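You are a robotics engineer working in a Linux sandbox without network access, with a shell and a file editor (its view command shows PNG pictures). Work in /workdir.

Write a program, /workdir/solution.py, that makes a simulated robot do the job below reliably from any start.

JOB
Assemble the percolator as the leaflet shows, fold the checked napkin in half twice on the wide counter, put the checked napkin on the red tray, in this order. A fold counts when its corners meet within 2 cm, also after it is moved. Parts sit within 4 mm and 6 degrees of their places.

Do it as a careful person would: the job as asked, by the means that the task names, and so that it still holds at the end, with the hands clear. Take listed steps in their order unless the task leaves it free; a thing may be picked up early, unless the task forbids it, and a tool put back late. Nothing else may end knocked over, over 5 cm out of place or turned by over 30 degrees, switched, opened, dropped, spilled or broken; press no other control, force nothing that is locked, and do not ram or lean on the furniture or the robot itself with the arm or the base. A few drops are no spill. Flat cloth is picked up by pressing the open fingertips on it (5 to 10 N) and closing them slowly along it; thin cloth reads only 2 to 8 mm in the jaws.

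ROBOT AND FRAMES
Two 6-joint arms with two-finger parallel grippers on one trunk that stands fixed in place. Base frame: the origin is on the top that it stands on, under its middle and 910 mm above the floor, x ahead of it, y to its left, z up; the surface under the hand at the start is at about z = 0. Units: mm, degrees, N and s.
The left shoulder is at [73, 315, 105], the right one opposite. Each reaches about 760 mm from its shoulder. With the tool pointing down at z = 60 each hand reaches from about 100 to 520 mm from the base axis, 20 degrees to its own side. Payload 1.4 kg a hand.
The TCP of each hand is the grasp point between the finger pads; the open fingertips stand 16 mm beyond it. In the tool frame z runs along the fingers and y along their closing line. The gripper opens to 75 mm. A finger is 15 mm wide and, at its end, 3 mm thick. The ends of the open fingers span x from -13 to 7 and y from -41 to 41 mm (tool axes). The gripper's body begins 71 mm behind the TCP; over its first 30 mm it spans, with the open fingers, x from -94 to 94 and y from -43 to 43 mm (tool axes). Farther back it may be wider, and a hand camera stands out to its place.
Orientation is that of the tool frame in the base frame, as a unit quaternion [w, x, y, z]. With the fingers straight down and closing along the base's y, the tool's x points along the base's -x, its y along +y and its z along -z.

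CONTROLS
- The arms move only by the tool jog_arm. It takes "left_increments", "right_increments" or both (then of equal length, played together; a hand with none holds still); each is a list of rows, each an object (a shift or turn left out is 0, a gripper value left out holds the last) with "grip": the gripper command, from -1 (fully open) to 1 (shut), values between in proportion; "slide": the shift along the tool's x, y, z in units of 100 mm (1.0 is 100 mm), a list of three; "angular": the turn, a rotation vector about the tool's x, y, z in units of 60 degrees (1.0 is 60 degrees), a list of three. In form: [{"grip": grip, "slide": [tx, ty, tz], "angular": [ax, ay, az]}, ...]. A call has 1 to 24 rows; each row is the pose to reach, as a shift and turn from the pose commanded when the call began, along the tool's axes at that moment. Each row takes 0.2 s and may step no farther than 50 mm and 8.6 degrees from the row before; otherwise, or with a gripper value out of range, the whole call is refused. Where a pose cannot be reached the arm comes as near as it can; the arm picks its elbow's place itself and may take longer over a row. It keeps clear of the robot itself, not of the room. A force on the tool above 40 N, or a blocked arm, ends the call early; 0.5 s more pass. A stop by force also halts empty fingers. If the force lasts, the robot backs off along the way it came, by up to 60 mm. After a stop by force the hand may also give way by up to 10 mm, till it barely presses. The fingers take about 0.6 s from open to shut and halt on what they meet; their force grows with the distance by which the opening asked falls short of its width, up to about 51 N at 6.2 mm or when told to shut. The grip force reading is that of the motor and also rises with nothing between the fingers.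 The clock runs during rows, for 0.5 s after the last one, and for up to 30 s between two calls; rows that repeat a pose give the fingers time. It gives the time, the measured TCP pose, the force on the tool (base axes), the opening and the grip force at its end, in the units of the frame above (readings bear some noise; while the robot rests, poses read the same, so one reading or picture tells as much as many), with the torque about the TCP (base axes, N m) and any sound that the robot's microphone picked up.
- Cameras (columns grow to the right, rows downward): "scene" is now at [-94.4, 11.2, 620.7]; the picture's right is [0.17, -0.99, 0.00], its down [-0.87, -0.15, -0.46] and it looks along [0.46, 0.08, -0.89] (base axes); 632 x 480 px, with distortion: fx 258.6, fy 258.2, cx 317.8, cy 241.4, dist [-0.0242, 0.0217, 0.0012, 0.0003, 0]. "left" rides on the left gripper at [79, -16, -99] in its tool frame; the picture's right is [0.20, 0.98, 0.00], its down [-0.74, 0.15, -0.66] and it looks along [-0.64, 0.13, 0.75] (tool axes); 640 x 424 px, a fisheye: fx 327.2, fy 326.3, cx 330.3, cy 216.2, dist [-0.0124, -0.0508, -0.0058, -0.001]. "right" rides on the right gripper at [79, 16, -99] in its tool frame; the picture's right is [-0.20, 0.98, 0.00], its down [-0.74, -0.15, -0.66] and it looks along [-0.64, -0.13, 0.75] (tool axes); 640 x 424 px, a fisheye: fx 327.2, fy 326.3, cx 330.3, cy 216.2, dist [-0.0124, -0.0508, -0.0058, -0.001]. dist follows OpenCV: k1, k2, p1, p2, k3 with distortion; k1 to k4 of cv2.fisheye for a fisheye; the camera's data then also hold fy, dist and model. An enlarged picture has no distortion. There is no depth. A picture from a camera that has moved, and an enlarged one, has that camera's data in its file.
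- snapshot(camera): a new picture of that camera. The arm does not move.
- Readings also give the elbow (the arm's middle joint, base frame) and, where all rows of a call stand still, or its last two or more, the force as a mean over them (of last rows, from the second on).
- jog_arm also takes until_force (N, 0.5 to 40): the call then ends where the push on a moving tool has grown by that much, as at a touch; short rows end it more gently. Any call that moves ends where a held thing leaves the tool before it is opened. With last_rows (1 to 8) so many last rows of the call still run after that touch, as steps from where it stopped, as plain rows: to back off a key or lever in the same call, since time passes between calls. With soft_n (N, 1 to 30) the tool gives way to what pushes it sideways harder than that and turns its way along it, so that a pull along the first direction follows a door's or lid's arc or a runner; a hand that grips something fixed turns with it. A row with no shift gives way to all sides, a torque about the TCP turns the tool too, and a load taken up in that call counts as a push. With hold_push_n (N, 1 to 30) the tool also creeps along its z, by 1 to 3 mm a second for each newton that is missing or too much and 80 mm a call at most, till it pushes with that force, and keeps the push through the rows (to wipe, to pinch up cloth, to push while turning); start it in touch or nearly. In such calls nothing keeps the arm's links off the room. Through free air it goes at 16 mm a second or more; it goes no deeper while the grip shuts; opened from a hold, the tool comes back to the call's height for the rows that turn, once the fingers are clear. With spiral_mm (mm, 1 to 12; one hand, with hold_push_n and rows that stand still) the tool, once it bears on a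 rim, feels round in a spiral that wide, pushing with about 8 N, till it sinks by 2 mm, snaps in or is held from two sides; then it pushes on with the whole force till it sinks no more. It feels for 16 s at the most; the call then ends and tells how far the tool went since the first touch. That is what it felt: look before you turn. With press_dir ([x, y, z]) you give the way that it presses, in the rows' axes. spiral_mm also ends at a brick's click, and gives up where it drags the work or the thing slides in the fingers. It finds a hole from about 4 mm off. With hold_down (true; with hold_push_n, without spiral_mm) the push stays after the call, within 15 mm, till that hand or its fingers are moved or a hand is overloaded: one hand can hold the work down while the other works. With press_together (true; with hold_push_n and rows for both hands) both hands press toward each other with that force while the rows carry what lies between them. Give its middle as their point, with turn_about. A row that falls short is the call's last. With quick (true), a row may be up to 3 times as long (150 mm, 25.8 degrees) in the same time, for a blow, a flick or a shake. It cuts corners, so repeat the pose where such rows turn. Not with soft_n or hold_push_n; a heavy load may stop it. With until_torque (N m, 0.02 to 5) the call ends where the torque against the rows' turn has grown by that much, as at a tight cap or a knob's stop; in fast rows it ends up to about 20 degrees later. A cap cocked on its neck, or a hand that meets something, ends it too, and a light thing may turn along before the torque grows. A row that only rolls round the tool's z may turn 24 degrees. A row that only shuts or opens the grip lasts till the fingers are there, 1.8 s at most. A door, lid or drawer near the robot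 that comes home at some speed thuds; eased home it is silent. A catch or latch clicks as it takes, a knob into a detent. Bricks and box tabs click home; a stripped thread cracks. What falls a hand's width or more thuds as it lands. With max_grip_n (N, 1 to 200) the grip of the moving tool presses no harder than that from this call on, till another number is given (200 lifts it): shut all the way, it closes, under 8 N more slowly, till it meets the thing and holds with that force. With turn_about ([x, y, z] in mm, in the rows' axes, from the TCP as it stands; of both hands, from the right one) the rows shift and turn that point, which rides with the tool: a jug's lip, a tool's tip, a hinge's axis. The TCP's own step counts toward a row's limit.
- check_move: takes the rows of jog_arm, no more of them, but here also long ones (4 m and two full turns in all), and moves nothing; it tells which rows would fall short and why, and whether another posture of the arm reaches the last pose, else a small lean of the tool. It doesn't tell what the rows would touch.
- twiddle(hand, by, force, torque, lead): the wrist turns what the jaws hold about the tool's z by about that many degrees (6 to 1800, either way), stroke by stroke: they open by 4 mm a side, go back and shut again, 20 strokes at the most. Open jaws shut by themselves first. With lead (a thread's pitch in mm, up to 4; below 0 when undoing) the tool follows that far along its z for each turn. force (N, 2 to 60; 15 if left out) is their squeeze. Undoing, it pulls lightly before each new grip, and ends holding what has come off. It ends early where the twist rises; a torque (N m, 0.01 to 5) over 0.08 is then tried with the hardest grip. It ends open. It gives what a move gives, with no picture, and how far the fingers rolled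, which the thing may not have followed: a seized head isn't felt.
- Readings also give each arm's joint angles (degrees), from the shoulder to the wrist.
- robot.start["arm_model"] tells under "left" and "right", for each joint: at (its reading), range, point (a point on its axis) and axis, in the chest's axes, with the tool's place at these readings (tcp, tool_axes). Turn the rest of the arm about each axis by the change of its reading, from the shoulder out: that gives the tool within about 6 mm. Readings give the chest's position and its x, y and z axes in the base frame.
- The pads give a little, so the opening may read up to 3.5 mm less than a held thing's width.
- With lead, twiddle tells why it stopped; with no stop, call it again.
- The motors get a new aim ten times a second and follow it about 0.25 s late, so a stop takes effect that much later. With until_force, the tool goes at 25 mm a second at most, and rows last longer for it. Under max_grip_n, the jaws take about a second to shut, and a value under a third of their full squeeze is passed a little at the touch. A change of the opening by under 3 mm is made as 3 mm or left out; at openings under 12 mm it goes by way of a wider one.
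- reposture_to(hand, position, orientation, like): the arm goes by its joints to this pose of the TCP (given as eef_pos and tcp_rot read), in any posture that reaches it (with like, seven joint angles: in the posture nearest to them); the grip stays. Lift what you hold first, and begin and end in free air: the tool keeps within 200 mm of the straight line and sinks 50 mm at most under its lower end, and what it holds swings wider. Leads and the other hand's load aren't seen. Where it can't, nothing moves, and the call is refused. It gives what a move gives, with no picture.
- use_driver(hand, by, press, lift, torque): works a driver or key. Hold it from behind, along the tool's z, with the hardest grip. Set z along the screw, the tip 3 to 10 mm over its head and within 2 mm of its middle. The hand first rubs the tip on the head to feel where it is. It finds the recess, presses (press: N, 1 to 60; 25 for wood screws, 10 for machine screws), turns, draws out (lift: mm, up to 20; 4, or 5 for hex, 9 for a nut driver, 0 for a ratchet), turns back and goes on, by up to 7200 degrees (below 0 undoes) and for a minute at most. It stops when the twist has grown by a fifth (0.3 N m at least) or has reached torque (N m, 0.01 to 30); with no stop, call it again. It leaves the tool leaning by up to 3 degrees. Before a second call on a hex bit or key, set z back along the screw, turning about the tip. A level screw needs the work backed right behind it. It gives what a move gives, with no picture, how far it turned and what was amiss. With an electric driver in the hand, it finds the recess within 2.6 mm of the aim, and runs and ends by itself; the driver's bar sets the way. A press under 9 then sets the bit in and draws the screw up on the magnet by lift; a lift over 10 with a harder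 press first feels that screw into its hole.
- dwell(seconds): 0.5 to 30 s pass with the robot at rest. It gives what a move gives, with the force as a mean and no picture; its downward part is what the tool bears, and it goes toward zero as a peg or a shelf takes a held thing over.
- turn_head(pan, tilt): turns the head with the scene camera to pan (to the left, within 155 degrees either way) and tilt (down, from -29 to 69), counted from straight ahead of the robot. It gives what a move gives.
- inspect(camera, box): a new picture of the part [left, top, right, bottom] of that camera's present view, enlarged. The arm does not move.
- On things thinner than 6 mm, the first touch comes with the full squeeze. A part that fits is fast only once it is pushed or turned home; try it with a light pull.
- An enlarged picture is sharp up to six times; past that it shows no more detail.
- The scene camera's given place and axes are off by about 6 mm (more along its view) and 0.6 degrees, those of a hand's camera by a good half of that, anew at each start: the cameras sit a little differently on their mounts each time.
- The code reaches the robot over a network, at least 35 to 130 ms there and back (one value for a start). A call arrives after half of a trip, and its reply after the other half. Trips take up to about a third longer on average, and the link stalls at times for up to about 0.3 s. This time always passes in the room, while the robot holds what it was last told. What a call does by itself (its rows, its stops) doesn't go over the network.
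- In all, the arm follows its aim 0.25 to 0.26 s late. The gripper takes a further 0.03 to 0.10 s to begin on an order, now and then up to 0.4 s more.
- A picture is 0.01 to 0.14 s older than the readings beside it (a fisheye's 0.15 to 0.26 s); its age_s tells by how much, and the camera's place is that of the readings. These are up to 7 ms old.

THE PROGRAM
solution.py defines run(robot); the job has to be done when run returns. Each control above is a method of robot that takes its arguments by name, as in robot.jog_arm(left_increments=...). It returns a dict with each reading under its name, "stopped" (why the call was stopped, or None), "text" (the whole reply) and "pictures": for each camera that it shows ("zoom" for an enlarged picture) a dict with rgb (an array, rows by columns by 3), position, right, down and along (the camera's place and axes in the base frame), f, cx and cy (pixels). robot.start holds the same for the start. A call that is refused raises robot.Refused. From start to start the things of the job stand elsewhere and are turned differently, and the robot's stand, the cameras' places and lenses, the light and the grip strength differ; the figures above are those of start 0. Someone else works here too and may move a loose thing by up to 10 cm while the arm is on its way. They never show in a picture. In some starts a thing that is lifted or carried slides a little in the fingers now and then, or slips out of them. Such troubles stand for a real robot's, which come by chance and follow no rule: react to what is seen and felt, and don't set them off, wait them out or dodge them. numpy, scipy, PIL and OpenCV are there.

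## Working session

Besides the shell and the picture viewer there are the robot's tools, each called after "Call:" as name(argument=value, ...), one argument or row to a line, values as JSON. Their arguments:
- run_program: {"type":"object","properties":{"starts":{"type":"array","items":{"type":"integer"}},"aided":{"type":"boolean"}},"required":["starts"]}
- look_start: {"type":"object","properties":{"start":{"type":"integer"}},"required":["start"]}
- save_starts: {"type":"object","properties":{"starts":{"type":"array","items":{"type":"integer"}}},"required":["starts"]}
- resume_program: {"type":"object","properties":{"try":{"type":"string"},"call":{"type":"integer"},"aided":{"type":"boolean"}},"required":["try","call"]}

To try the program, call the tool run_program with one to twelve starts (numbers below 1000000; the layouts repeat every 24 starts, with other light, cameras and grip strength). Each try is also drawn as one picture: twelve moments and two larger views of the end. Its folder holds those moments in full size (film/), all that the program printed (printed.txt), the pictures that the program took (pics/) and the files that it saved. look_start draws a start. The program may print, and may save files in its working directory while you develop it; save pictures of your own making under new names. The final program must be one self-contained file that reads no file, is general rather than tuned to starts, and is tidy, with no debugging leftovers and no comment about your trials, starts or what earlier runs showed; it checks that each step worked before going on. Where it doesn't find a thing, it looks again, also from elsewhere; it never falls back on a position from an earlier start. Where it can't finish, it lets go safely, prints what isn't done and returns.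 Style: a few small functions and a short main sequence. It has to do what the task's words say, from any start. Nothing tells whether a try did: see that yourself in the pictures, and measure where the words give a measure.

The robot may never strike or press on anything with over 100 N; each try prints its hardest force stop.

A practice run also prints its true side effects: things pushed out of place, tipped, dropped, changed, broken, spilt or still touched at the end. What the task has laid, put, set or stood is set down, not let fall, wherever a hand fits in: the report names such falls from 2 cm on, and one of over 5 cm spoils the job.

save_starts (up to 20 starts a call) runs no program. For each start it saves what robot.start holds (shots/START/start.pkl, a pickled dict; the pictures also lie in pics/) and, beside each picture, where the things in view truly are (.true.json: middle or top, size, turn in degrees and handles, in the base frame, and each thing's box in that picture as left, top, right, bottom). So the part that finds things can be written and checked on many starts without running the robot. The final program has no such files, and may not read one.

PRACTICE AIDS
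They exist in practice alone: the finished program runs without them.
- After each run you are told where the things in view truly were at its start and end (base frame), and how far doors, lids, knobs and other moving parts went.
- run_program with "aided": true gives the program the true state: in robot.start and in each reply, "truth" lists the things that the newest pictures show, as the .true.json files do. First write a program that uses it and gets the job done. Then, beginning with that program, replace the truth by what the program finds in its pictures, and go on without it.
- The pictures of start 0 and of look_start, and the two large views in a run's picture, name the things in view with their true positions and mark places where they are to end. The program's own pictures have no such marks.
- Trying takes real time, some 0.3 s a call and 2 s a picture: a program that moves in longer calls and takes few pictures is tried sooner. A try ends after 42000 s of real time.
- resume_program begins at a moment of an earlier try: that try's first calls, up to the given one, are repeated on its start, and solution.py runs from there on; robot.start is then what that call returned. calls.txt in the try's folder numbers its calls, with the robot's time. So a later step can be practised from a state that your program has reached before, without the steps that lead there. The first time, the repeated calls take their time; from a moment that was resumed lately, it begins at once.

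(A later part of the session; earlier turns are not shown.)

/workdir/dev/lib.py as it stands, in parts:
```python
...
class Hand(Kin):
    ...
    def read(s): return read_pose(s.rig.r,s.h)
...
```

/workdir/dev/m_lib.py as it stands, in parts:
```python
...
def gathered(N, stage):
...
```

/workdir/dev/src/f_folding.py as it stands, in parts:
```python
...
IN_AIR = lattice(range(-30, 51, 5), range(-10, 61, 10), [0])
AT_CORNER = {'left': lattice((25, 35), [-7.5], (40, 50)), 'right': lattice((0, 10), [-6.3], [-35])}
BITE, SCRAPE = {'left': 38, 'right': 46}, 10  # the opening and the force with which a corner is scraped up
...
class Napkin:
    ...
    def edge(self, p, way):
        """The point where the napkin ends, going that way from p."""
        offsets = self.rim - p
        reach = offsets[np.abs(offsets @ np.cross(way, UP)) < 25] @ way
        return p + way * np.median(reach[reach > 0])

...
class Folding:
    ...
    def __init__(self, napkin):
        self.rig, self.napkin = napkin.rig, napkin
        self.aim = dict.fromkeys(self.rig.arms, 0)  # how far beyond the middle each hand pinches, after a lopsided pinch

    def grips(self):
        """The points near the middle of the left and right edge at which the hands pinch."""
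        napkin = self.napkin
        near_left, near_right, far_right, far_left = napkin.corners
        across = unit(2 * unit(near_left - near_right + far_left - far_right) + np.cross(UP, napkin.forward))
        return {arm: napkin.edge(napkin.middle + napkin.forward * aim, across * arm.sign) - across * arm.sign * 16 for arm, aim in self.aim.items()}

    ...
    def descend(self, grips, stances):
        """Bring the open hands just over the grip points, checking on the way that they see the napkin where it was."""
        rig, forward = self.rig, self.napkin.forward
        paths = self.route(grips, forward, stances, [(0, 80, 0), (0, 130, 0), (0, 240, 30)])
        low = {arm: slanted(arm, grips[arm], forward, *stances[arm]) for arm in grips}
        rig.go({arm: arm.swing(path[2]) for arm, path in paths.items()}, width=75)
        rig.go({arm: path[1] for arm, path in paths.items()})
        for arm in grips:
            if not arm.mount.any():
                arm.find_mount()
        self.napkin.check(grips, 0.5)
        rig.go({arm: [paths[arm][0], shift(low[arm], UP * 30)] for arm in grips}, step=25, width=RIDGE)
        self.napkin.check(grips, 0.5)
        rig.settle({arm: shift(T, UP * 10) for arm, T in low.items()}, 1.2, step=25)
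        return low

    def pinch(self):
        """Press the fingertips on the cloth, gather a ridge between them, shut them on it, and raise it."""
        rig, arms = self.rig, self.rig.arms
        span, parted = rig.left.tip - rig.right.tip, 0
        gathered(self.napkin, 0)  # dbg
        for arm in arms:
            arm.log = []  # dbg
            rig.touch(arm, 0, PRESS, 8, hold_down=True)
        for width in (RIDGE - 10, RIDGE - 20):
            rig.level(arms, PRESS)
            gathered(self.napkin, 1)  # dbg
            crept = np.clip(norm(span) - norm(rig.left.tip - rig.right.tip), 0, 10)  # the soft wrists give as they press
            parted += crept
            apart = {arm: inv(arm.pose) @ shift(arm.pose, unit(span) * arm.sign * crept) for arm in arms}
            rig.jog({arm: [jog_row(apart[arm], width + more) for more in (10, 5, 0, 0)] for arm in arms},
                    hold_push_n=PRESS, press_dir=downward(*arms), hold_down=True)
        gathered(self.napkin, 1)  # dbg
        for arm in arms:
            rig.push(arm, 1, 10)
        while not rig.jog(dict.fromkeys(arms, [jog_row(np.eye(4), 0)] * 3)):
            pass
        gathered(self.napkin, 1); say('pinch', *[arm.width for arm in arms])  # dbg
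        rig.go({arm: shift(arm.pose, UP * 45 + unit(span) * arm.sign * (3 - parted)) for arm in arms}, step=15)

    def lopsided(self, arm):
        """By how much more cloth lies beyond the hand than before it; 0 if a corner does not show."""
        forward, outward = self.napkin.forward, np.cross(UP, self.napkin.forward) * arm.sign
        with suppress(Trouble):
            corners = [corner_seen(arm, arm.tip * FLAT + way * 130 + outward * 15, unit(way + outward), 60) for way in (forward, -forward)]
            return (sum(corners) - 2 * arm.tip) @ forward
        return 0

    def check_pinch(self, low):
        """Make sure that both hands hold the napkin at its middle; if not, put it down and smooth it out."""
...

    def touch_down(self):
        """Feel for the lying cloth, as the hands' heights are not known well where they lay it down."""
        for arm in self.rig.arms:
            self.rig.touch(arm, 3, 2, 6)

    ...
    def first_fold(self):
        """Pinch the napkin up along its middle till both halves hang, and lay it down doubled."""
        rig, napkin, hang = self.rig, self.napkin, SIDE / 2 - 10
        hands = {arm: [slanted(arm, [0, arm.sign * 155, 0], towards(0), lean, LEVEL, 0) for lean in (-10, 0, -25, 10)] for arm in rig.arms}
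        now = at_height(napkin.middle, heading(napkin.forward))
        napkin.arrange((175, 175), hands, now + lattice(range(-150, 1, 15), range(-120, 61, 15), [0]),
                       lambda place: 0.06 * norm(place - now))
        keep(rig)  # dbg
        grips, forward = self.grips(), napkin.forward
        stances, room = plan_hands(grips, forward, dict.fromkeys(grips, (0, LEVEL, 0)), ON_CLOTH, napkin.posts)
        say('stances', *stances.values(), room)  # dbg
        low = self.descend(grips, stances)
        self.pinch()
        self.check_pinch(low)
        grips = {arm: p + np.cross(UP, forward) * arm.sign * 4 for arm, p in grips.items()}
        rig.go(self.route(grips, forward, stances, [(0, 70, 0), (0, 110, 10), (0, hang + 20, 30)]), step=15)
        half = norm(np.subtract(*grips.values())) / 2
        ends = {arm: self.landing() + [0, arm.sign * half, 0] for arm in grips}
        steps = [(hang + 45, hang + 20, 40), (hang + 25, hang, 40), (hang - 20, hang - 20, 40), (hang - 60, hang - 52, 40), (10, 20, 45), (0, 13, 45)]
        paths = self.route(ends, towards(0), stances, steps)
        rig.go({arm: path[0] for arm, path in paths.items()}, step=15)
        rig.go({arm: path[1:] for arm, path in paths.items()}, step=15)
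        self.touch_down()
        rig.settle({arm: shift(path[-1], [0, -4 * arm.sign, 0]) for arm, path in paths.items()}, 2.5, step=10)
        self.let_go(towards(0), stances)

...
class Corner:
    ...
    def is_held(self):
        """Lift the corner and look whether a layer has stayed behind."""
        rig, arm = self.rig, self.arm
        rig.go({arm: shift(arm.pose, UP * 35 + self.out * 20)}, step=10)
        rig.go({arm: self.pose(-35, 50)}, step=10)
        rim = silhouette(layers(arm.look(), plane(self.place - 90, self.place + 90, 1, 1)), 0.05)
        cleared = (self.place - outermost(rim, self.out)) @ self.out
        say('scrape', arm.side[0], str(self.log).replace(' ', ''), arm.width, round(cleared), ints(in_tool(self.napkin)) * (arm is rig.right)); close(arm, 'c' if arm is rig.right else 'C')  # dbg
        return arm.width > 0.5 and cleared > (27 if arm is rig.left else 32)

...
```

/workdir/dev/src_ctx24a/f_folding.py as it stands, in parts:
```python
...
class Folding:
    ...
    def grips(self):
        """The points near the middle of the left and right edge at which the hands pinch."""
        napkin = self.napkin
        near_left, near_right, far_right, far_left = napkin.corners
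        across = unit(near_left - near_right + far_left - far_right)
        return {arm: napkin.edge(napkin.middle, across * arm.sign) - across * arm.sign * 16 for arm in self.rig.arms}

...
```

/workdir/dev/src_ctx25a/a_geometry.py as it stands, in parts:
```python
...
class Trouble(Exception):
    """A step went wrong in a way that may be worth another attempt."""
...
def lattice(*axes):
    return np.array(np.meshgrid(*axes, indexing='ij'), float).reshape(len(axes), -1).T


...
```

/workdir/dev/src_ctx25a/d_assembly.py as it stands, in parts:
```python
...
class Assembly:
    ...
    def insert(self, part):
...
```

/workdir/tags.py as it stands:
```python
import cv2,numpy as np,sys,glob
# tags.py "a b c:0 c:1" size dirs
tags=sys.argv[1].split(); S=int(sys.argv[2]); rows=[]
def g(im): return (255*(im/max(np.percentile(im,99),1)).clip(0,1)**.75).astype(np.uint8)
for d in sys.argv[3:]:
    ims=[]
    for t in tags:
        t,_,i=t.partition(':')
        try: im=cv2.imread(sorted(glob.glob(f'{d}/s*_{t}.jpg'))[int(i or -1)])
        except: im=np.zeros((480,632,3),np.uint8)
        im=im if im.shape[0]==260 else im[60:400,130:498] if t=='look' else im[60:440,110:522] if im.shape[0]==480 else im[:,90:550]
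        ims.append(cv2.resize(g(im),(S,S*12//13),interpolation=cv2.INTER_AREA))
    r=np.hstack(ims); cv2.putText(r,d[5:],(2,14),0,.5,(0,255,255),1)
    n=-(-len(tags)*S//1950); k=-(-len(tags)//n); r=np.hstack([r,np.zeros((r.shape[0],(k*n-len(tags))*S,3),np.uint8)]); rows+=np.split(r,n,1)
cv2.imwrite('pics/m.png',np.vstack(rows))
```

```bash
cd /workdir && cat runs/169_start171/out.txt | cut -c1-200 | tail -22
```

```text
gath l e0.4 t-0.9 0,0,0/-1 7,0,-7/-1 11,1,-12/-2 26,1,-21/-2 34,2,-28/-3 asym 2
gath r e-1.1 t-1.1 3,2,1/1 8,2,-1/2 13,2,-5/2 24,3,-17/3 25,-2,-27/5 asym 3
lopsided 0.31 -0.82
touch left 0.56
touch right -0.40
look [ 340. -192.] 2 [162. 346.] gaps 11 12 [[-7,-10],[1,-11]] z 17 # 64
look [ 340. -192.] 1 [161. 347.] gaps 11 12 [[-7,-10],[1,-11]] z 17 # 65
arr 340 -192 91 -23 > 295 -170 0 22
approach right [ 340.3 -192. ] 381.40 0 62.00
touch right 0.43
slid [-42. 28. -96.] 28
look [ 295. -163.] 2 [346. 164.] gaps 11 12 [[-10,6],[-11,-3]] z 17 # 117
arr 295 -163 2 21 > 295 -170 0 22
touch right 3.91
scrape r [5,0,(-25,12,0),(-33,24,0)] 2.30 41 [[-3,-4,5],[3,-4,13]]
touch left 3.34
scrape l [6,6,(-20,9,3),(-47,36,-7)] 0.00 29
touch left 0.62
NOTE None ["left hand out of reach, approached as far as the arm can: row 5 (row 5: the arm would meet the robot's body; short by 1.0 mm and 0.0 degrees)"]
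scrape l [5,5,(-19,4,4),(-36,11,-1)] 2.20 25
TROUBLE fold the napkin is not where it was seen
FAILED the napkin is not where it was seen
```

```bash
cd /workdir && ls tags.py dev/tags.py 2>/dev/null; python3 $(ls tags.py dev/tags.py 2>/dev/null | head -1) "look:-4 u:0 u:3 u:4 u:5 look:-3 u:11 look:-1" 240 runs/169_start158; cp pics/m.png pics/m1.png; python3 $(ls tags.py dev/tags.py 2>/dev/null | head -1) "look:2 u:0 u:3 u:4 u:5 look:3 u:11 look:4" 240 runs/169_start205; cp pics/m.png pics/m2.png; python3 $(ls tags.py dev/tags.py 2>/dev/null | head -1) "look:-1 c A:0 B:0 C:0 A:1 B:1 C:1" 240 runs/169_start171; python3 -c "
import cv2,numpy as np
cv2.imwrite('pics/m.png',np.vstack([cv2.imread('pics/%s.png'%n) for n in ('m1','m2','m')]))"; tail -12 runs/169_start171/calls.txt | cut -c1-150
```

```text
tags.py
184 232.6 s jog_arm
185 232.7 s inspect
186 234.3 s jog_arm
187 234.4 s inspect
188 235.6 s jog_arm
189 237.2 s jog_arm
190 238.9 s jog_arm
191 239.0 s snapshot
192 239.1 s inspect
193 240.3 s jog_arm
194 242.1 s jog_arm
195 242.2 s snapshot
```

View /workdir/pics/m.png

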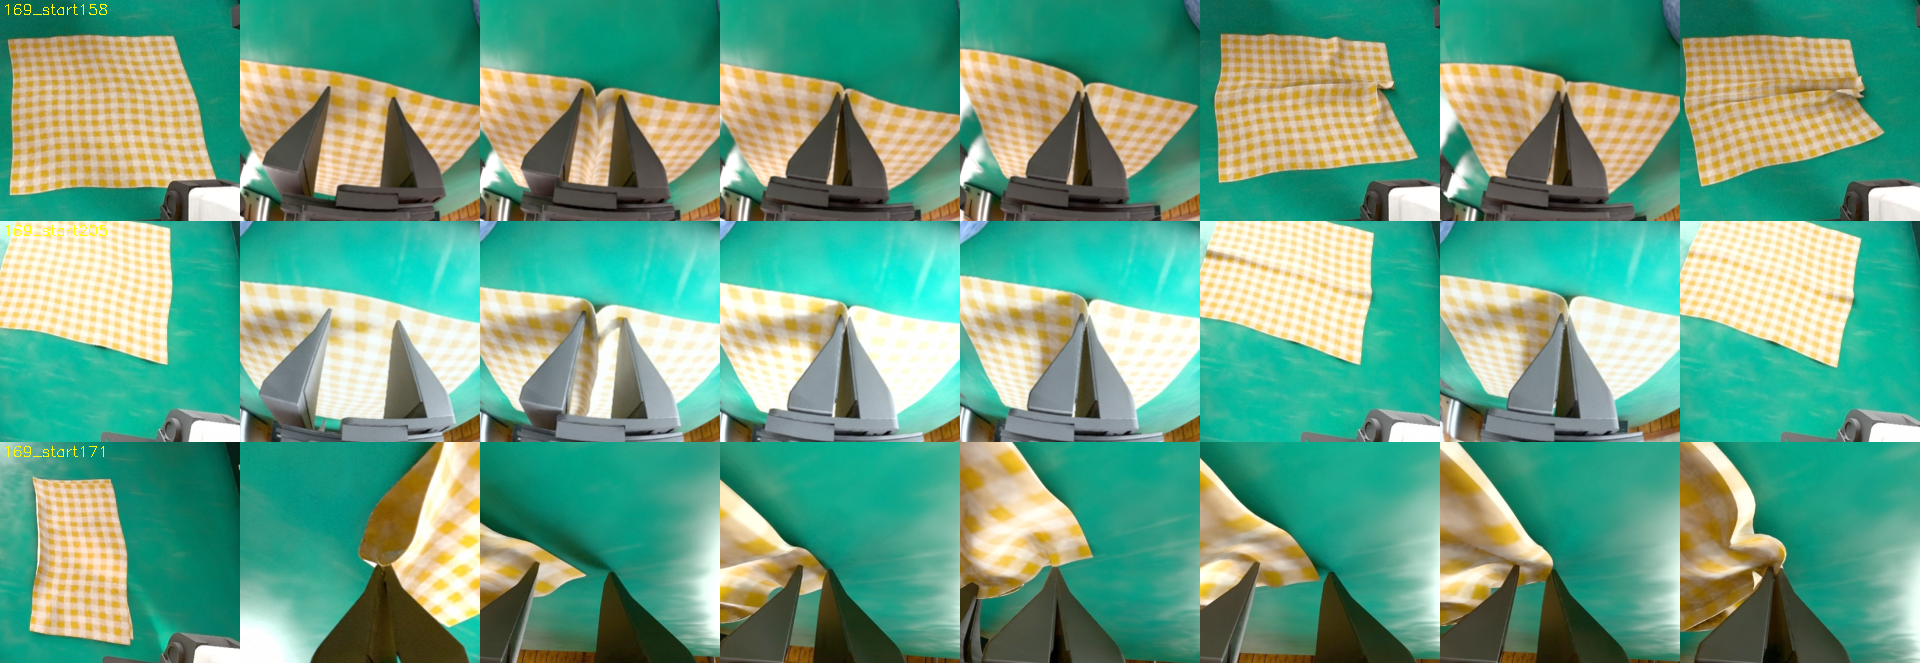

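```bash
cd /workdir && for d in runs/16[6-9]_*; do python3 - $d <<'E'
import sys,re
d=sys.argv[1]; L=open(d+'/out.txt').read().split('\n'); o=[]
for l in L:
    if l.startswith('gath'): o.append(l[5]+l.split()[-1])
    if l.startswith('lops'): o.append('(%s)'%','.join(str(round(float(x))) for x in l.split()[1:]))
    if l.startswith('slid'): o.append('S')
    if l.startswith('TROUBLE'): o.append('T')
    m=re.match(r'look.*gaps (\d+ \d+) (\[\[\S+)',l)
    if m: o.append(m[2]); break
print(d[5:],*o)
E
done
```

```text
166_start160 S l23,1,-21/-0.1 r27,6,-14/-0.5 [[-3,-6],[-8,-7]]
166_start167 S S l49,10,-25/0.5 r26,13,-15/0.7 [[-7,-14],[17,-19]]
166_start168 S l19,4,-22/-0.5 r27,11,-14/0.6 [[-4,-10],[1,-11]]
166_start170 S l31,7,-13/-0.3 r30,10,-11/0.3 [[-4,-7],[-3,-8]]
166_start174 S l16,4,-28/0.3 r26,7,-19/0.1 [[-11,7],[-34,7]]
166_start194 S l51,13,-22/-0.0 r30,12,-9/-0.1 [[-4,3],[-30,3]]
166_start205 l38,13,-7/-0.2 r25,8,-18/-0.1 [[-12,-15],[8,-16]]
166_start206 S l28,5,-15/-0.9 r30,8,-13/-1.1 [[1,-6],[0,-6]]
166_start207 S l27,4,-15/-0.5 r26,6,-16/0.3 [[-1,-10],[-1,-10]]
166_start213 S l38,11,-7/0.2 r33,13,-11/0.1 [[2,-11],[7,-15]]
166_start214 S l24,0,-17/0.3 r30,6,-13/0.5 [[-8,-9],[1,-11]]
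166_start215 S S l30,4,1/-0.3 r26,11,-17/0.5 [[-4,-31],[37,-31]]
167_start167 S S l2 r-4 (0,-7) [[-3,-14],[6,-15]]
167_start174 S l10 r4 (5,8) [[-6,-9],[0,-10]]
167_start194 S l1 r0 (-1,1) [[-1,-9],[1,-12]]
167_start205 l-6 r-8 (0,-13) [[-11,-14],[7,-14]]
167_start207 S l-9 r9 (-9,5) [[-1,-8],[-5,-7]]
167_start213 S l3 r-7 (5,-2) [[-3,-6],[6,-8]]
167_start214 S l5 r11 (2,1) [[-8,-10],[2,-11]]
167_start215 S S l40 r-4 (34,3) T S l23 r-9 (0,0) [[-4,-27],[38,-31]]
168_start145 S l-5 r-4 (-8,0) [[-1,-10],[4,-10]]
168_start159 S l-1 r7 (3,0) [[0,-8],[-2,-9]]
168_start164 S l-2 r-1 (21,-1) T l-4 r1 (24,-2) T S l-2 r2 (10,-6) [[-5,-11],[0,-10]]
168_start167 S l0 r-1 (-1,-10) [[-9,-10],[-3,-11]]
168_start168 S l-4 r-10 (-1,0) [[-4,-9],[2,-9]]
168_start171 l3 r5 (7,-1) [[-8,-10],[1,-11]]
168_start176 S l6 r4 (-5,2) [[-2,-5],[-2,-6]]
168_start177 S l1 r-3 (0,-1) [[-5,-9],[1,-10]]
168_start194 S l3 r-3 (0,-3) [[-3,-8],[2,-12]]
168_start205 l0 r-2 (0,-8) [[-4,-19],[30,-21]]
168_start214 S l3 r12 (0,1) [[-7,-9],[2,-10]]
168_start215 S l-3 r6 (-1,5) [[-10,-8],[-4,-12]]
169_start145 S l-3 r-3 (-7,0) [[-2,-14],[7,-13]]
169_start148 l2 r1 (5,-4) [[-1,-4],[-3,-5]]
169_start154 l1 r1 (4,-2) [[-5,-9],[2,-9]]
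169_start158 S l-4 r-14 (-3,-34) T S l-5 r42 (-1,44) T T
169_start162 l5 r2 (3,0) [[-7,-9],[-2,-9]]
169_start164 S l2 r-5 (5,-6) [[-2,-8],[1,-8]]
169_start165 S l0 r-6 (2,3) [[-2,-7],[-6,-7]]
169_start171 l2 r3 (0,-1) [[-7,-10],[1,-11]]
169_start177 S l4 r3 (-2,3) [[-7,-7],[-3,-10]]
169_start194 S l-12 r-3 (-10,-3) [[-6,-6],[-6,-7]]
169_start205 l2 r2 (-28,-3) T l-1 r-5 (-28,-6) T S l68 r3 (13,2) [[12,-35],[68,-39]]
169_start214 S l3 r4 (2,-3) [[-6,-6],[-4,-7]]
```

```bash
cd /workdir && grep -H "scrape l" runs/16[6-9]_*/out.txt | sed 's/runs.//; s/.out.txt:scrape l//' | cut -c1-100; python3 -c "
import cv2,numpy as np
cv2.imwrite('pics/m.png',np.hstack([cv2.resize(cv2.imread(f),(640,450)) for f in ('runs/169_start205/s056_u.jpg','runs/169_start158/s016_look.jpg','runs/169_start158/s075_look.jpg')]))"; ls runs/169_start158/pics | head -40 | tr '\n' ' '
```

```text
166_start160 [5,-1,(-37,12),(-63,44)] 1.90 43
166_start167 [6,1,(-31,7),(-51,18)] 2.20 23
166_start168 [4,0,(-34,6),(-52,23)] 2.90 35
166_start170 [2,1,(-32,10),(-59,42)] 2.00 42
166_start174 [5,-1,(-31,4),(-61,35)] 1.60 40
166_start194 [2,2,(-27,11),(-54,37)] 2.70 34
166_start205 [5,0,(-29,4),(-54,21)] 1.90 40
166_start206 [5,-1,(-46,16),(-45,22)] 0.00 -18
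166_start206 [5,0,(-36,11),(-63,41)] 1.80 37
166_start207 [4,-1,(-35,5),(-61,32)] 1.70 20
166_start213 [5,0,(-36,8),(-66,36)] 3.00 43
166_start214 [4,3,(-31,4),(-72,35)] 0.00 11
166_start214 [4,3,(-31,3),(-57,25)] 2.30 33
167_start167 [4,6,(-29,5,5),(-62,28,-8)] 2.00 38
167_start174 [6,6,(-32,5,4),(-59,36,-14)] 1.90 37
167_start194 [2,6,(-31,10,6),(-55,33,-14)] 1.80 41
167_start207 [1,8,(-32,4,7),(-48,29,-4)] 0.00 27
167_start207 [4,5,(-23,4,4),(-43,15,-5)] 2.30 39
167_start213 [4,7,(-33,13,-3),(-61,41,-13)] 4.20 27
167_start214 [4,6,(-25,4,4),(-63,40,-13)] 1.80 38
168_start145 [3,7,(-35,4,6),(-48,24,-6)] 2.20 35
168_start159 [3,5,(-29,7,2),(-57,38,-16)] 2.10 47
168_start164 [2,6,(-27,6,5),(-55,33,-8)] 2.00 46
168_start167 [5,4,(-30,4,3),(-64,34,-14)] 1.90 43
168_start168 [4,6,(-29,4,5),(-58,36,-12)] 0.00 22
168_start168 [4,8,(-27,7,3),(-40,22,-8)] 1.70 38
168_start171 [5,5,(-25,3,3),(-55,37,-12)] 1.80 44
168_start176 [3,6,(-35,16,-3),(-58,39,-12)] 2.20 43
168_start177 [4,6,(-28,4,4),(-53,34,-15)] 1.90 37
168_start194 [3,8,(-30,12,8),(-54,37,-14)] 2.20 42
168_start214 [4,5,(-28,4,4),(-64,40,-14)] 2.00 41
168_start215 [5,6,(-35,3,5),(-59,31,-7)] 1.80 39
169_start145 [6,7,(-22,3,5),(-49,32,-8)] 0.00 17
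169_start145 [3,6,(-32,4,5),(-50,23,-8)] 1.40 29
169_start148 [1,9,(-21,4,7),(-42,28,1)] 0.00 20
169_start148 [5,4,(-21,3,3),(-45,29,-12)] 1.90 42
169_start154 [5,6,(-28,11,0),(-51,32,-15)] 1.90 43
169_start162 [4,6,(-27,5,6),(-61,36,-6)] 2.20 40
169_start164 [3,5,(-30,7,4),(-58,36,-11)] 2.00 45
169_start165 [4,2,(-31,13,-3),(-61,43,-12)] 2.30 44
169_start171 [6,6,(-20,9,3),(-47,36,-7)] 0.00 29
169_start171 [5,5,(-19,4,4),(-36,11,-1)] 2.20 25
169_start177 [5,5,(-29,10,2),(-61,46,-10)] 1.40 45
169_start194 [4,2,(-33,4,1),(-58,34,-16)] 1.60 37
169_start214 [4,6,(-26,5,5),(-61,43,-9)] 0.00 36
169_start214 [6,7,(-26,3,7),(-42,11,-1)] 2.20 16
169_start214 [4,7,(-51,3,5),(-47,2,5)] 1.60 1
169_start214 [6,6,(-30,3,5),(-48,15,-2)] 2.00 39
000_left.json 000_left.png 000_right.json 000_right.png 000_scene.json 000_scene.png 005_zoom.json 005_zoom.png 008_left.json 008_left.png 009_left.json 009_left.png 012_left.json 012_left.png 016_zoom.json 016_zoom.png 017_zoom.json 017_zoom.png 018_zoom.json 018_zoom.png 019_zoom.json 019_zoom.png 020_zoom.json 020_zoom.png 021_zoom.json 021_zoom.png 025_right.json 025_right.png 089_zoom.json 089_zoom.png 093_right.json 093_right.png 094_left.json 094_left.png 095_right.json 095_right.png 097_left.json 097_left.png 098_right.json 098_right.png 
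```

View /workdir/pics/m.png

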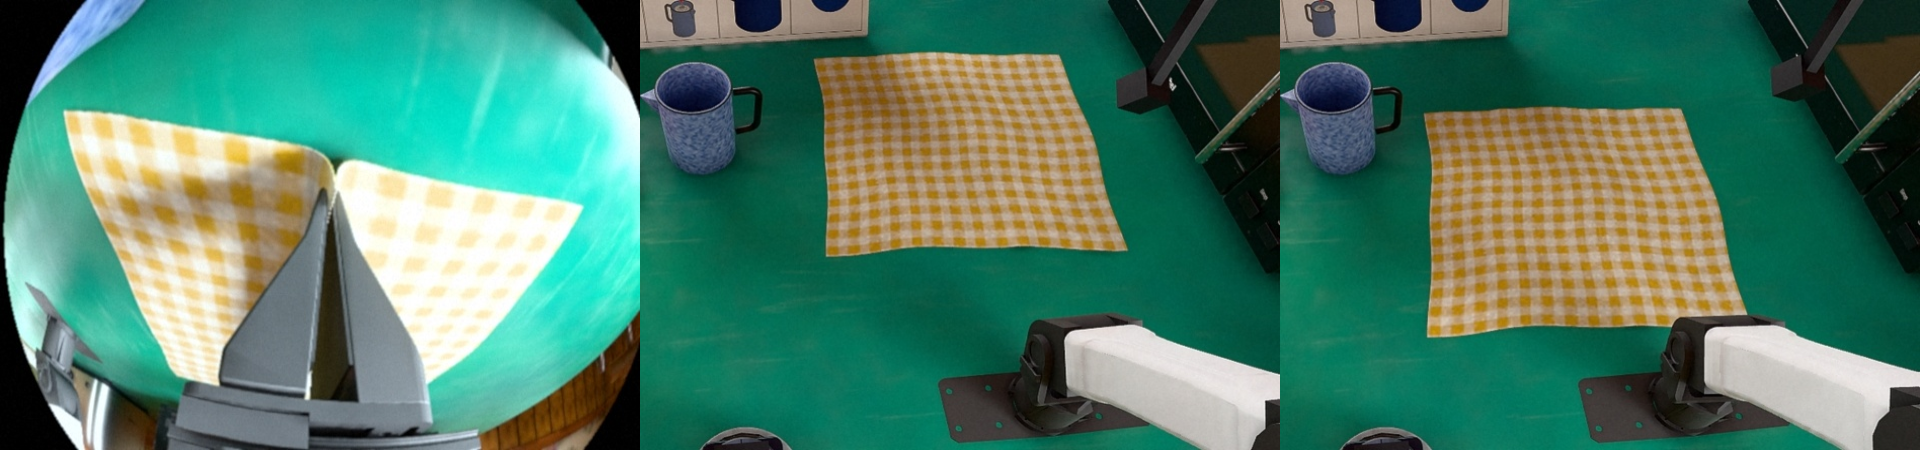

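```bash
cd /workdir && cp -r dev/src dev/src_ctx26a && python3 - <<'E'
import sys,re
sys.path.insert(0,'dev'); from ed import sub
s=open('dev/src/f_folding.py').read()
a=s.index('    def lopsided(self, arm):'); b=s.index('    def touch_down(self):')
open('dev/src/f_folding.py','w').write(s[:a]+s[b:])
sub('f_folding.py',
"        self.aim = dict.fromkeys(self.rig.arms, 0)  # how far beyond the middle each hand pinches, after a lopsided pinch\n","",
"{arm: napkin.edge(napkin.middle + napkin.forward * aim, across * arm.sign) - across * arm.sign * 16 for arm, aim in self.aim.items()}",
"{arm: napkin.edge(napkin.middle, across * arm.sign) - across * arm.sign * 16 for arm in self.rig.arms}",
"1.2, step=25)\n        return low\n","1.2, step=25)\n",
"(3 - parted)) for arm in arms}, step=15)\n","(3 - parted)) for arm in arms}, step=15)\n        gathered(self.napkin, 2)  # dbg\n        if min(arm.width for arm in arms) < 1:\n            raise Trouble('the fingers catch no cloth')\n",
"        low = self.descend(grips, stances)\n        self.pinch()\n        self.check_pinch(low)\n","        self.descend(grips, stances)\n        self.pinch()\n",
"lattice((25, 35), [-7.5], (40, 50))","lattice((25, 35), [-8.2], (40, 50))",
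"cleared > (27 if arm is rig.left else 32)","cleared > (20 if arm is rig.left else 32)")
E
python3 dev/build.py; nproc
```

```text
1837 lines
2
```

Call:
run_program(
  starts=[216,217,218,219,220,221,222,223,224,225,226,227],
  aided=true,
)

```text
start 216: the program ran to its end; ended at 757 s after 635 calls; force stops 0; side effects: none; picture: runs/170_start216/film.png
truly, at the start (base frame, mm): percolator middle [365.0, 108.0, 58.0], turned 176.0 degrees; pump stem middle [224.0, 380.0, 56.0], turned 122.0 degrees; coil spring middle [305.0, 354.0, 12.0], turned 122.0 degrees; coffee strainer middle [285.0, 269.0, 22.0], turned 122.0 degrees; spreader disc middle [397.0, 338.0, 10.0], turned 122.0 degrees; percolator lid middle [326.0, 440.0, 24.0], turned 122.0 degrees; checked napkin middle [422.0, -206.0, 0.0], its own corners [[238.0, -36.0, 1.0], [255.0, -379.0, 1.0], [597.0, -368.0, 1.0], [579.0, -26.0, 1.0]], 100% lying open; wide counter top [400.0, 70.0, 0.0], turned -90.0 degrees; red tray top [307.0, 360.0, 4.0], turned 122.0 degrees; red tray middle [307.0, 360.0, 6.0], turned 122.0 degrees; microwave door middle [481.0, -493.0, 144.0], turned to 0.0 degrees (shut 0.0, open 100.0); microwave time dial middle [236.0, -468.0, 149.0], turned to 0.0 degrees (shut 0.0, open 330.0); microwave stop button middle [258.0, -477.0, 47.0], slid to -0.0 (shut 0.0, open 2.0); microwave start button middle [214.0, -477.0, 47.0], slid to -0.0 (shut 0.0, open 2.0); orange t-shirt middle [195.0, 794.0, 2.0], its own corners (two of the hem, then the upper outer ends) [[362.0, 1025.0, 2.0], [29.0, 1025.0, 2.0], [-57.0, 679.0, 3.0], [447.0, 679.0, 3.0]], the middle of its top edge [195.0, 591.0, 2.0], 100% lying open; microwave turntable middle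 [472.0, -663.0, 49.0], turned to 0.0 degrees (shut 0.0, open 90.0)
truly, at the end (base frame, mm): percolator middle [366.0, 109.0, 58.0], turned 176.0 degrees; percolator lid middle [357.0, 110.0, 129.0], turned 64.0 degrees; checked napkin middle [298.0, 341.0, 8.0], its own corners [[279.0, 242.0, 9.0], [274.0, 232.0, 5.0], [272.0, 229.0, 9.0], [280.0, 241.0, 19.0]], 27% lying open; wide counter top [400.0, 70.0, 0.0], turned -90.0 degrees; red tray top [307.0, 360.0, 4.0], turned 122.0 degrees; microwave time dial middle [236.0, -468.0, 149.0], turned to 0.0 degrees (shut 0.0, open 330.0); microwave door middle [481.0, -493.0, 144.0], turned to 0.0 degrees (shut 0.0, open 100.0); microwave stop button middle [258.0, -477.0, 47.0], slid to -0.0 (shut 0.0, open 2.0); red tray middle [307.0, 360.0, 6.0], turned 122.0 degrees; microwave start button middle [214.0, -477.0, 47.0], slid to -0.0 (shut 0.0, open 2.0); glass dish middle [425.0, -678.0, 296.0], turned 180.0 degrees
truly, parts that move: microwave door turns from 0 (shut) to 100 (open) degrees: 0 at the start, 0 to 0 on the way, 0 at the end; microwave time dial turns from 0 (shut) to 330 (open) degrees: 0 at the start, 0 to 0 on the way, 0 at the end; microwave stop button slides from 0 (shut) to 2 (open) mm: -0 at the start, -0 to -0 on the way, -0 at the end; microwave start button slides from 0 (shut) to 2 (open) mm: -0 at the start, -0 to -0 on the way, -0 at the end; microwave turntable turns from 0 (shut) to 90 (open) degrees: 0 at the start, 0 to 0 on the way, 0 at the end; toaster cancel button slides from 0 (shut) to 2 (open) mm: -0 at the start, -0 to -0 on the way, -0 at the end; toaster browning dial turns from 0 (shut) to 250 (open) degrees: 100 at the start, 100 to 100 on the way, 100 at the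 end

start 217: the program ran to its end; ended at 847 s after 656 calls; force stops 0; side effects: none; picture: runs/170_start217/film.png
truly, at the start (base frame, mm): percolator middle [271.0, 50.0, 58.0], turned -2.0 degrees; pump stem middle [380.0, 369.0, 56.0], turned 3.0 degrees; coil spring middle [319.0, 310.0, 12.0], turned 3.0 degrees; coffee strainer middle [254.0, 368.0, 22.0], turned 3.0 degrees; spreader disc middle [261.0, 237.0, 10.0], turned 3.0 degrees; percolator lid middle [385.0, 251.0, 24.0], turned 3.0 degrees; checked napkin middle [390.0, -229.0, 0.0], its own corners [[187.0, -82.0, 1.0], [245.0, -421.0, 1.0], [583.0, -370.0, 1.0], [525.0, -31.0, 1.0]], 100% lying open; wide counter top [400.0, 20.0, 0.0], turned -90.0 degrees; red tray top [324.0, 306.0, 4.0], turned 3.0 degrees; red tray middle [324.0, 306.0, 6.0], turned 3.0 degrees; microwave door middle [481.0, -543.0, 144.0], turned to 0.0 degrees (shut 0.0, open 100.0); microwave time dial middle [236.0, -518.0, 149.0], turned to 0.0 degrees (shut 0.0, open 330.0); microwave stop button middle [258.0, -527.0, 47.0], slid to -0.0 (shut 0.0, open 2.0); microwave start button middle [214.0, -527.0, 47.0], slid to -0.0 (shut 0.0, open 2.0); percolator leaflet middle [699.0, 154.0, 133.0], turned -96.0 degrees; splint basket middle [630.0, 630.0, 43.0], turned -180.0 degrees
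truly, at the end (base frame, mm): percolator middle [268.0, 52.0, 58.0], turned -2.0 degrees; percolator lid middle [278.0, 52.0, 129.0], turned -37.0 degrees; checked napkin middle [303.0, 309.0, 9.0], its own corners [[374.0, 218.0, 12.0], [366.0, 236.0, 5.0], [363.0, 227.0, 5.0], [378.0, 222.0, 14.0]], 28% lying open; wide counter top [400.0, 20.0, 0.0], turned -90.0 degrees; red tray top [324.0, 306.0, 4.0], turned 3.0 degrees; microwave time dial middle [236.0, -518.0, 149.0], turned to 0.0 degrees (shut 0.0, open 330.0); red tray middle [324.0, 306.0, 6.0], turned 3.0 degrees; microwave door middle [481.0, -543.0, 144.0], turned to 0.0 degrees (shut 0.0, open 100.0); microwave stop button middle [258.0, -527.0, 47.0], slid to -0.0 (shut 0.0, open 2.0); microwave start button middle [214.0, -527.0, 47.0], slid to -0.0 (shut 0.0, open 2.0)
truly, parts that move: microwave door turns from 0 (shut) to 100 (open) degrees: 0 at the start, 0 to 0 on the way, 0 at the end; microwave time dial turns from 0 (shut) to 330 (open) degrees: 0 at the start, 0 to 0 on the way, 0 at the end; microwave stop button slides from 0 (shut) to 2 (open) mm: -0 at the start, -0 to -0 on the way, -0 at the end; microwave start button slides from 0 (shut) to 2 (open) mm: -0 at the start, -0 to -0 on the way, -0 at the end; microwave turntable turns from 0 (shut) to 90 (open) degrees: 0 at the start, 0 to 0 on the way, 0 at the end; toaster cancel button slides from 0 (shut) to 2 (open) mm: -0 at the start, -0 to -0 on the way, -0 at the end; toaster browning dial turns from 0 (shut) to 250 (open) degrees: 100 at the start, 100 to 100 on the way, 100 at the end; back bar stool seat turns from -90 (shut) to 90 (open) degrees: 0 at the start, 0 to 0 on the way, 0 at the end
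Trying again: the fingers catch no cloth
Trying again: the napkin does not slide to where there is room

start 218: the program ran to its end; ended at 758 s after 593 calls; force stops 0; side effects: none; picture: runs/170_start218/film.png
truly, at the start (base frame, mm): percolator middle [431.0, 58.0, 58.0], turned 157.0 degrees; pump stem middle [255.0, 235.0, 56.0], turned 179.0 degrees; coil spring middle [320.0, 289.0, 12.0], turned 179.0 degrees; coffee strainer middle [381.0, 226.0, 22.0], turned 179.0 degrees; spreader disc middle [383.0, 358.0, 10.0], turned 179.0 degrees; percolator lid middle [259.0, 353.0, 24.0], turned 179.0 degrees; checked napkin middle [412.0, -269.0, 0.0], its own corners [[240.0, -87.0, 1.0], [234.0, -430.0, 1.0], [575.0, -442.0, 1.0], [582.0, -100.0, 1.0]], 100% lying open; wide counter top [400.0, 20.0, 0.0], turned -90.0 degrees; red tray top [316.0, 294.0, 4.0], turned 179.0 degrees; red tray middle [316.0, 294.0, 6.0], turned 179.0 degrees; microwave door middle [481.0, -543.0, 144.0], turned to 0.0 degrees (shut 0.0, open 100.0); microwave time dial middle [236.0, -518.0, 149.0], turned to 0.0 degrees (shut 0.0, open 330.0); microwave stop button middle [258.0, -527.0, 47.0], slid to -0.0 (shut 0.0, open 2.0); microwave start button middle [214.0, -527.0, 47.0], slid to -0.0 (shut 0.0, open 2.0); percolator leaflet middle [741.0, 104.0, 133.0], turned -89.0 degrees; splint basket middle [630.0, 630.0, 43.0], turned -180.0 degrees
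truly, at the end (base frame, mm): percolator middle [436.0, 60.0, 58.0], turned 154.0 degrees; percolator lid middle [427.0, 64.0, 129.0], turned 103.0 degrees; checked napkin middle [300.0, 284.0, 8.0], its own corners [[225.0, 207.0, 8.0], [219.0, 202.0, 5.0], [216.0, 205.0, 5.0], [216.0, 211.0, 7.0]], 25% lying open; wide counter top [400.0, 20.0, 0.0], turned -90.0 degrees; red tray top [317.0, 288.0, 4.0], turned 179.0 degrees; microwave time dial middle [236.0, -518.0, 149.0], turned to 0.0 degrees (shut 0.0, open 330.0); red tray middle [317.0, 288.0, 6.0], turned 179.0 degrees; microwave door middle [481.0, -543.0, 144.0], turned to 0.0 degrees (shut 0.0, open 100.0); microwave stop button middle [258.0, -527.0, 47.0], slid to -0.0 (shut 0.0, open 2.0); microwave start button middle [214.0, -527.0, 47.0], slid to -0.0 (shut 0.0, open 2.0)
truly, parts that move: microwave door turns from 0 (shut) to 100 (open) degrees: 0 at the start, 0 to 0 on the way, 0 at the end; microwave time dial turns from 0 (shut) to 330 (open) degrees: 0 at the start, 0 to 0 on the way, 0 at the end; microwave stop button slides from 0 (shut) to 2 (open) mm: -0 at the start, -0 to -0 on the way, -0 at the end; microwave start button slides from 0 (shut) to 2 (open) mm: -0 at the start, -0 to -0 on the way, -0 at the end; microwave turntable turns from 0 (shut) to 90 (open) degrees: 0 at the start, 0 to 0 on the way, 0 at the end; toaster cancel button slides from 0 (shut) to 2 (open) mm: -0 at the start, -0 to -0 on the way, -0 at the end; toaster browning dial turns from 0 (shut) to 250 (open) degrees: 100 at the start, 100 to 100 on the way, 100 at the end
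Trying again: stopped in row 4 (left hand): the held thing left the tool; the commanded pose is now the measured one

start 219: the program ran to its end; ended at 682 s after 548 calls; force stops 0; side effects: none; picture: runs/170_start219/film.png
truly, at the start (base frame, mm): percolator middle [441.0, 120.0, 58.0], turned -131.0 degrees; pump stem middle [281.0, 349.0, 56.0], turned -178.0 degrees; coffee strainer middle [407.0, 349.0, 22.0], turned -178.0 degrees; spreader disc middle [402.0, 480.0, 10.0], turned -178.0 degrees; percolator lid middle [278.0, 467.0, 24.0], turned -178.0 degrees; checked napkin middle [392.0, -166.0, 0.0], its own corners [[164.0, -63.0, 1.0], [288.0, -384.0, 1.0], [609.0, -266.0, 1.0], [486.0, 54.0, 1.0]], 100% lying open; wide counter top [400.0, 70.0, 0.0], turned -90.0 degrees; red tray top [339.0, 412.0, 4.0], turned -178.0 degrees; red tray middle [339.0, 412.0, 6.0], turned -178.0 degrees; microwave door middle [481.0, -493.0, 144.0], turned to 0.0 degrees (shut 0.0, open 100.0); microwave time dial middle [236.0, -468.0, 149.0], turned to 0.0 degrees (shut 0.0, open 330.0); microwave stop button middle [258.0, -477.0, 47.0], slid to -0.0 (shut 0.0, open 2.0); microwave start button middle [214.0, -477.0, 47.0], slid to -0.0 (shut 0.0, open 2.0); orange t-shirt middle [195.0, 794.0, 2.0], its own corners (two of the hem, then the upper outer ends) [[362.0, 1025.0, 2.0], [29.0, 1025.0, 2.0], [-57.0, 679.0, 3.0], [447.0, 679.0, 3.0]], the middle of its top edge [195.0, 591.0, 2.0], 100% lying open; microwave turntable middle [472.0, -663.0, 49.0], turned to 0.0 degrees (shut 0.0, open 90.0)
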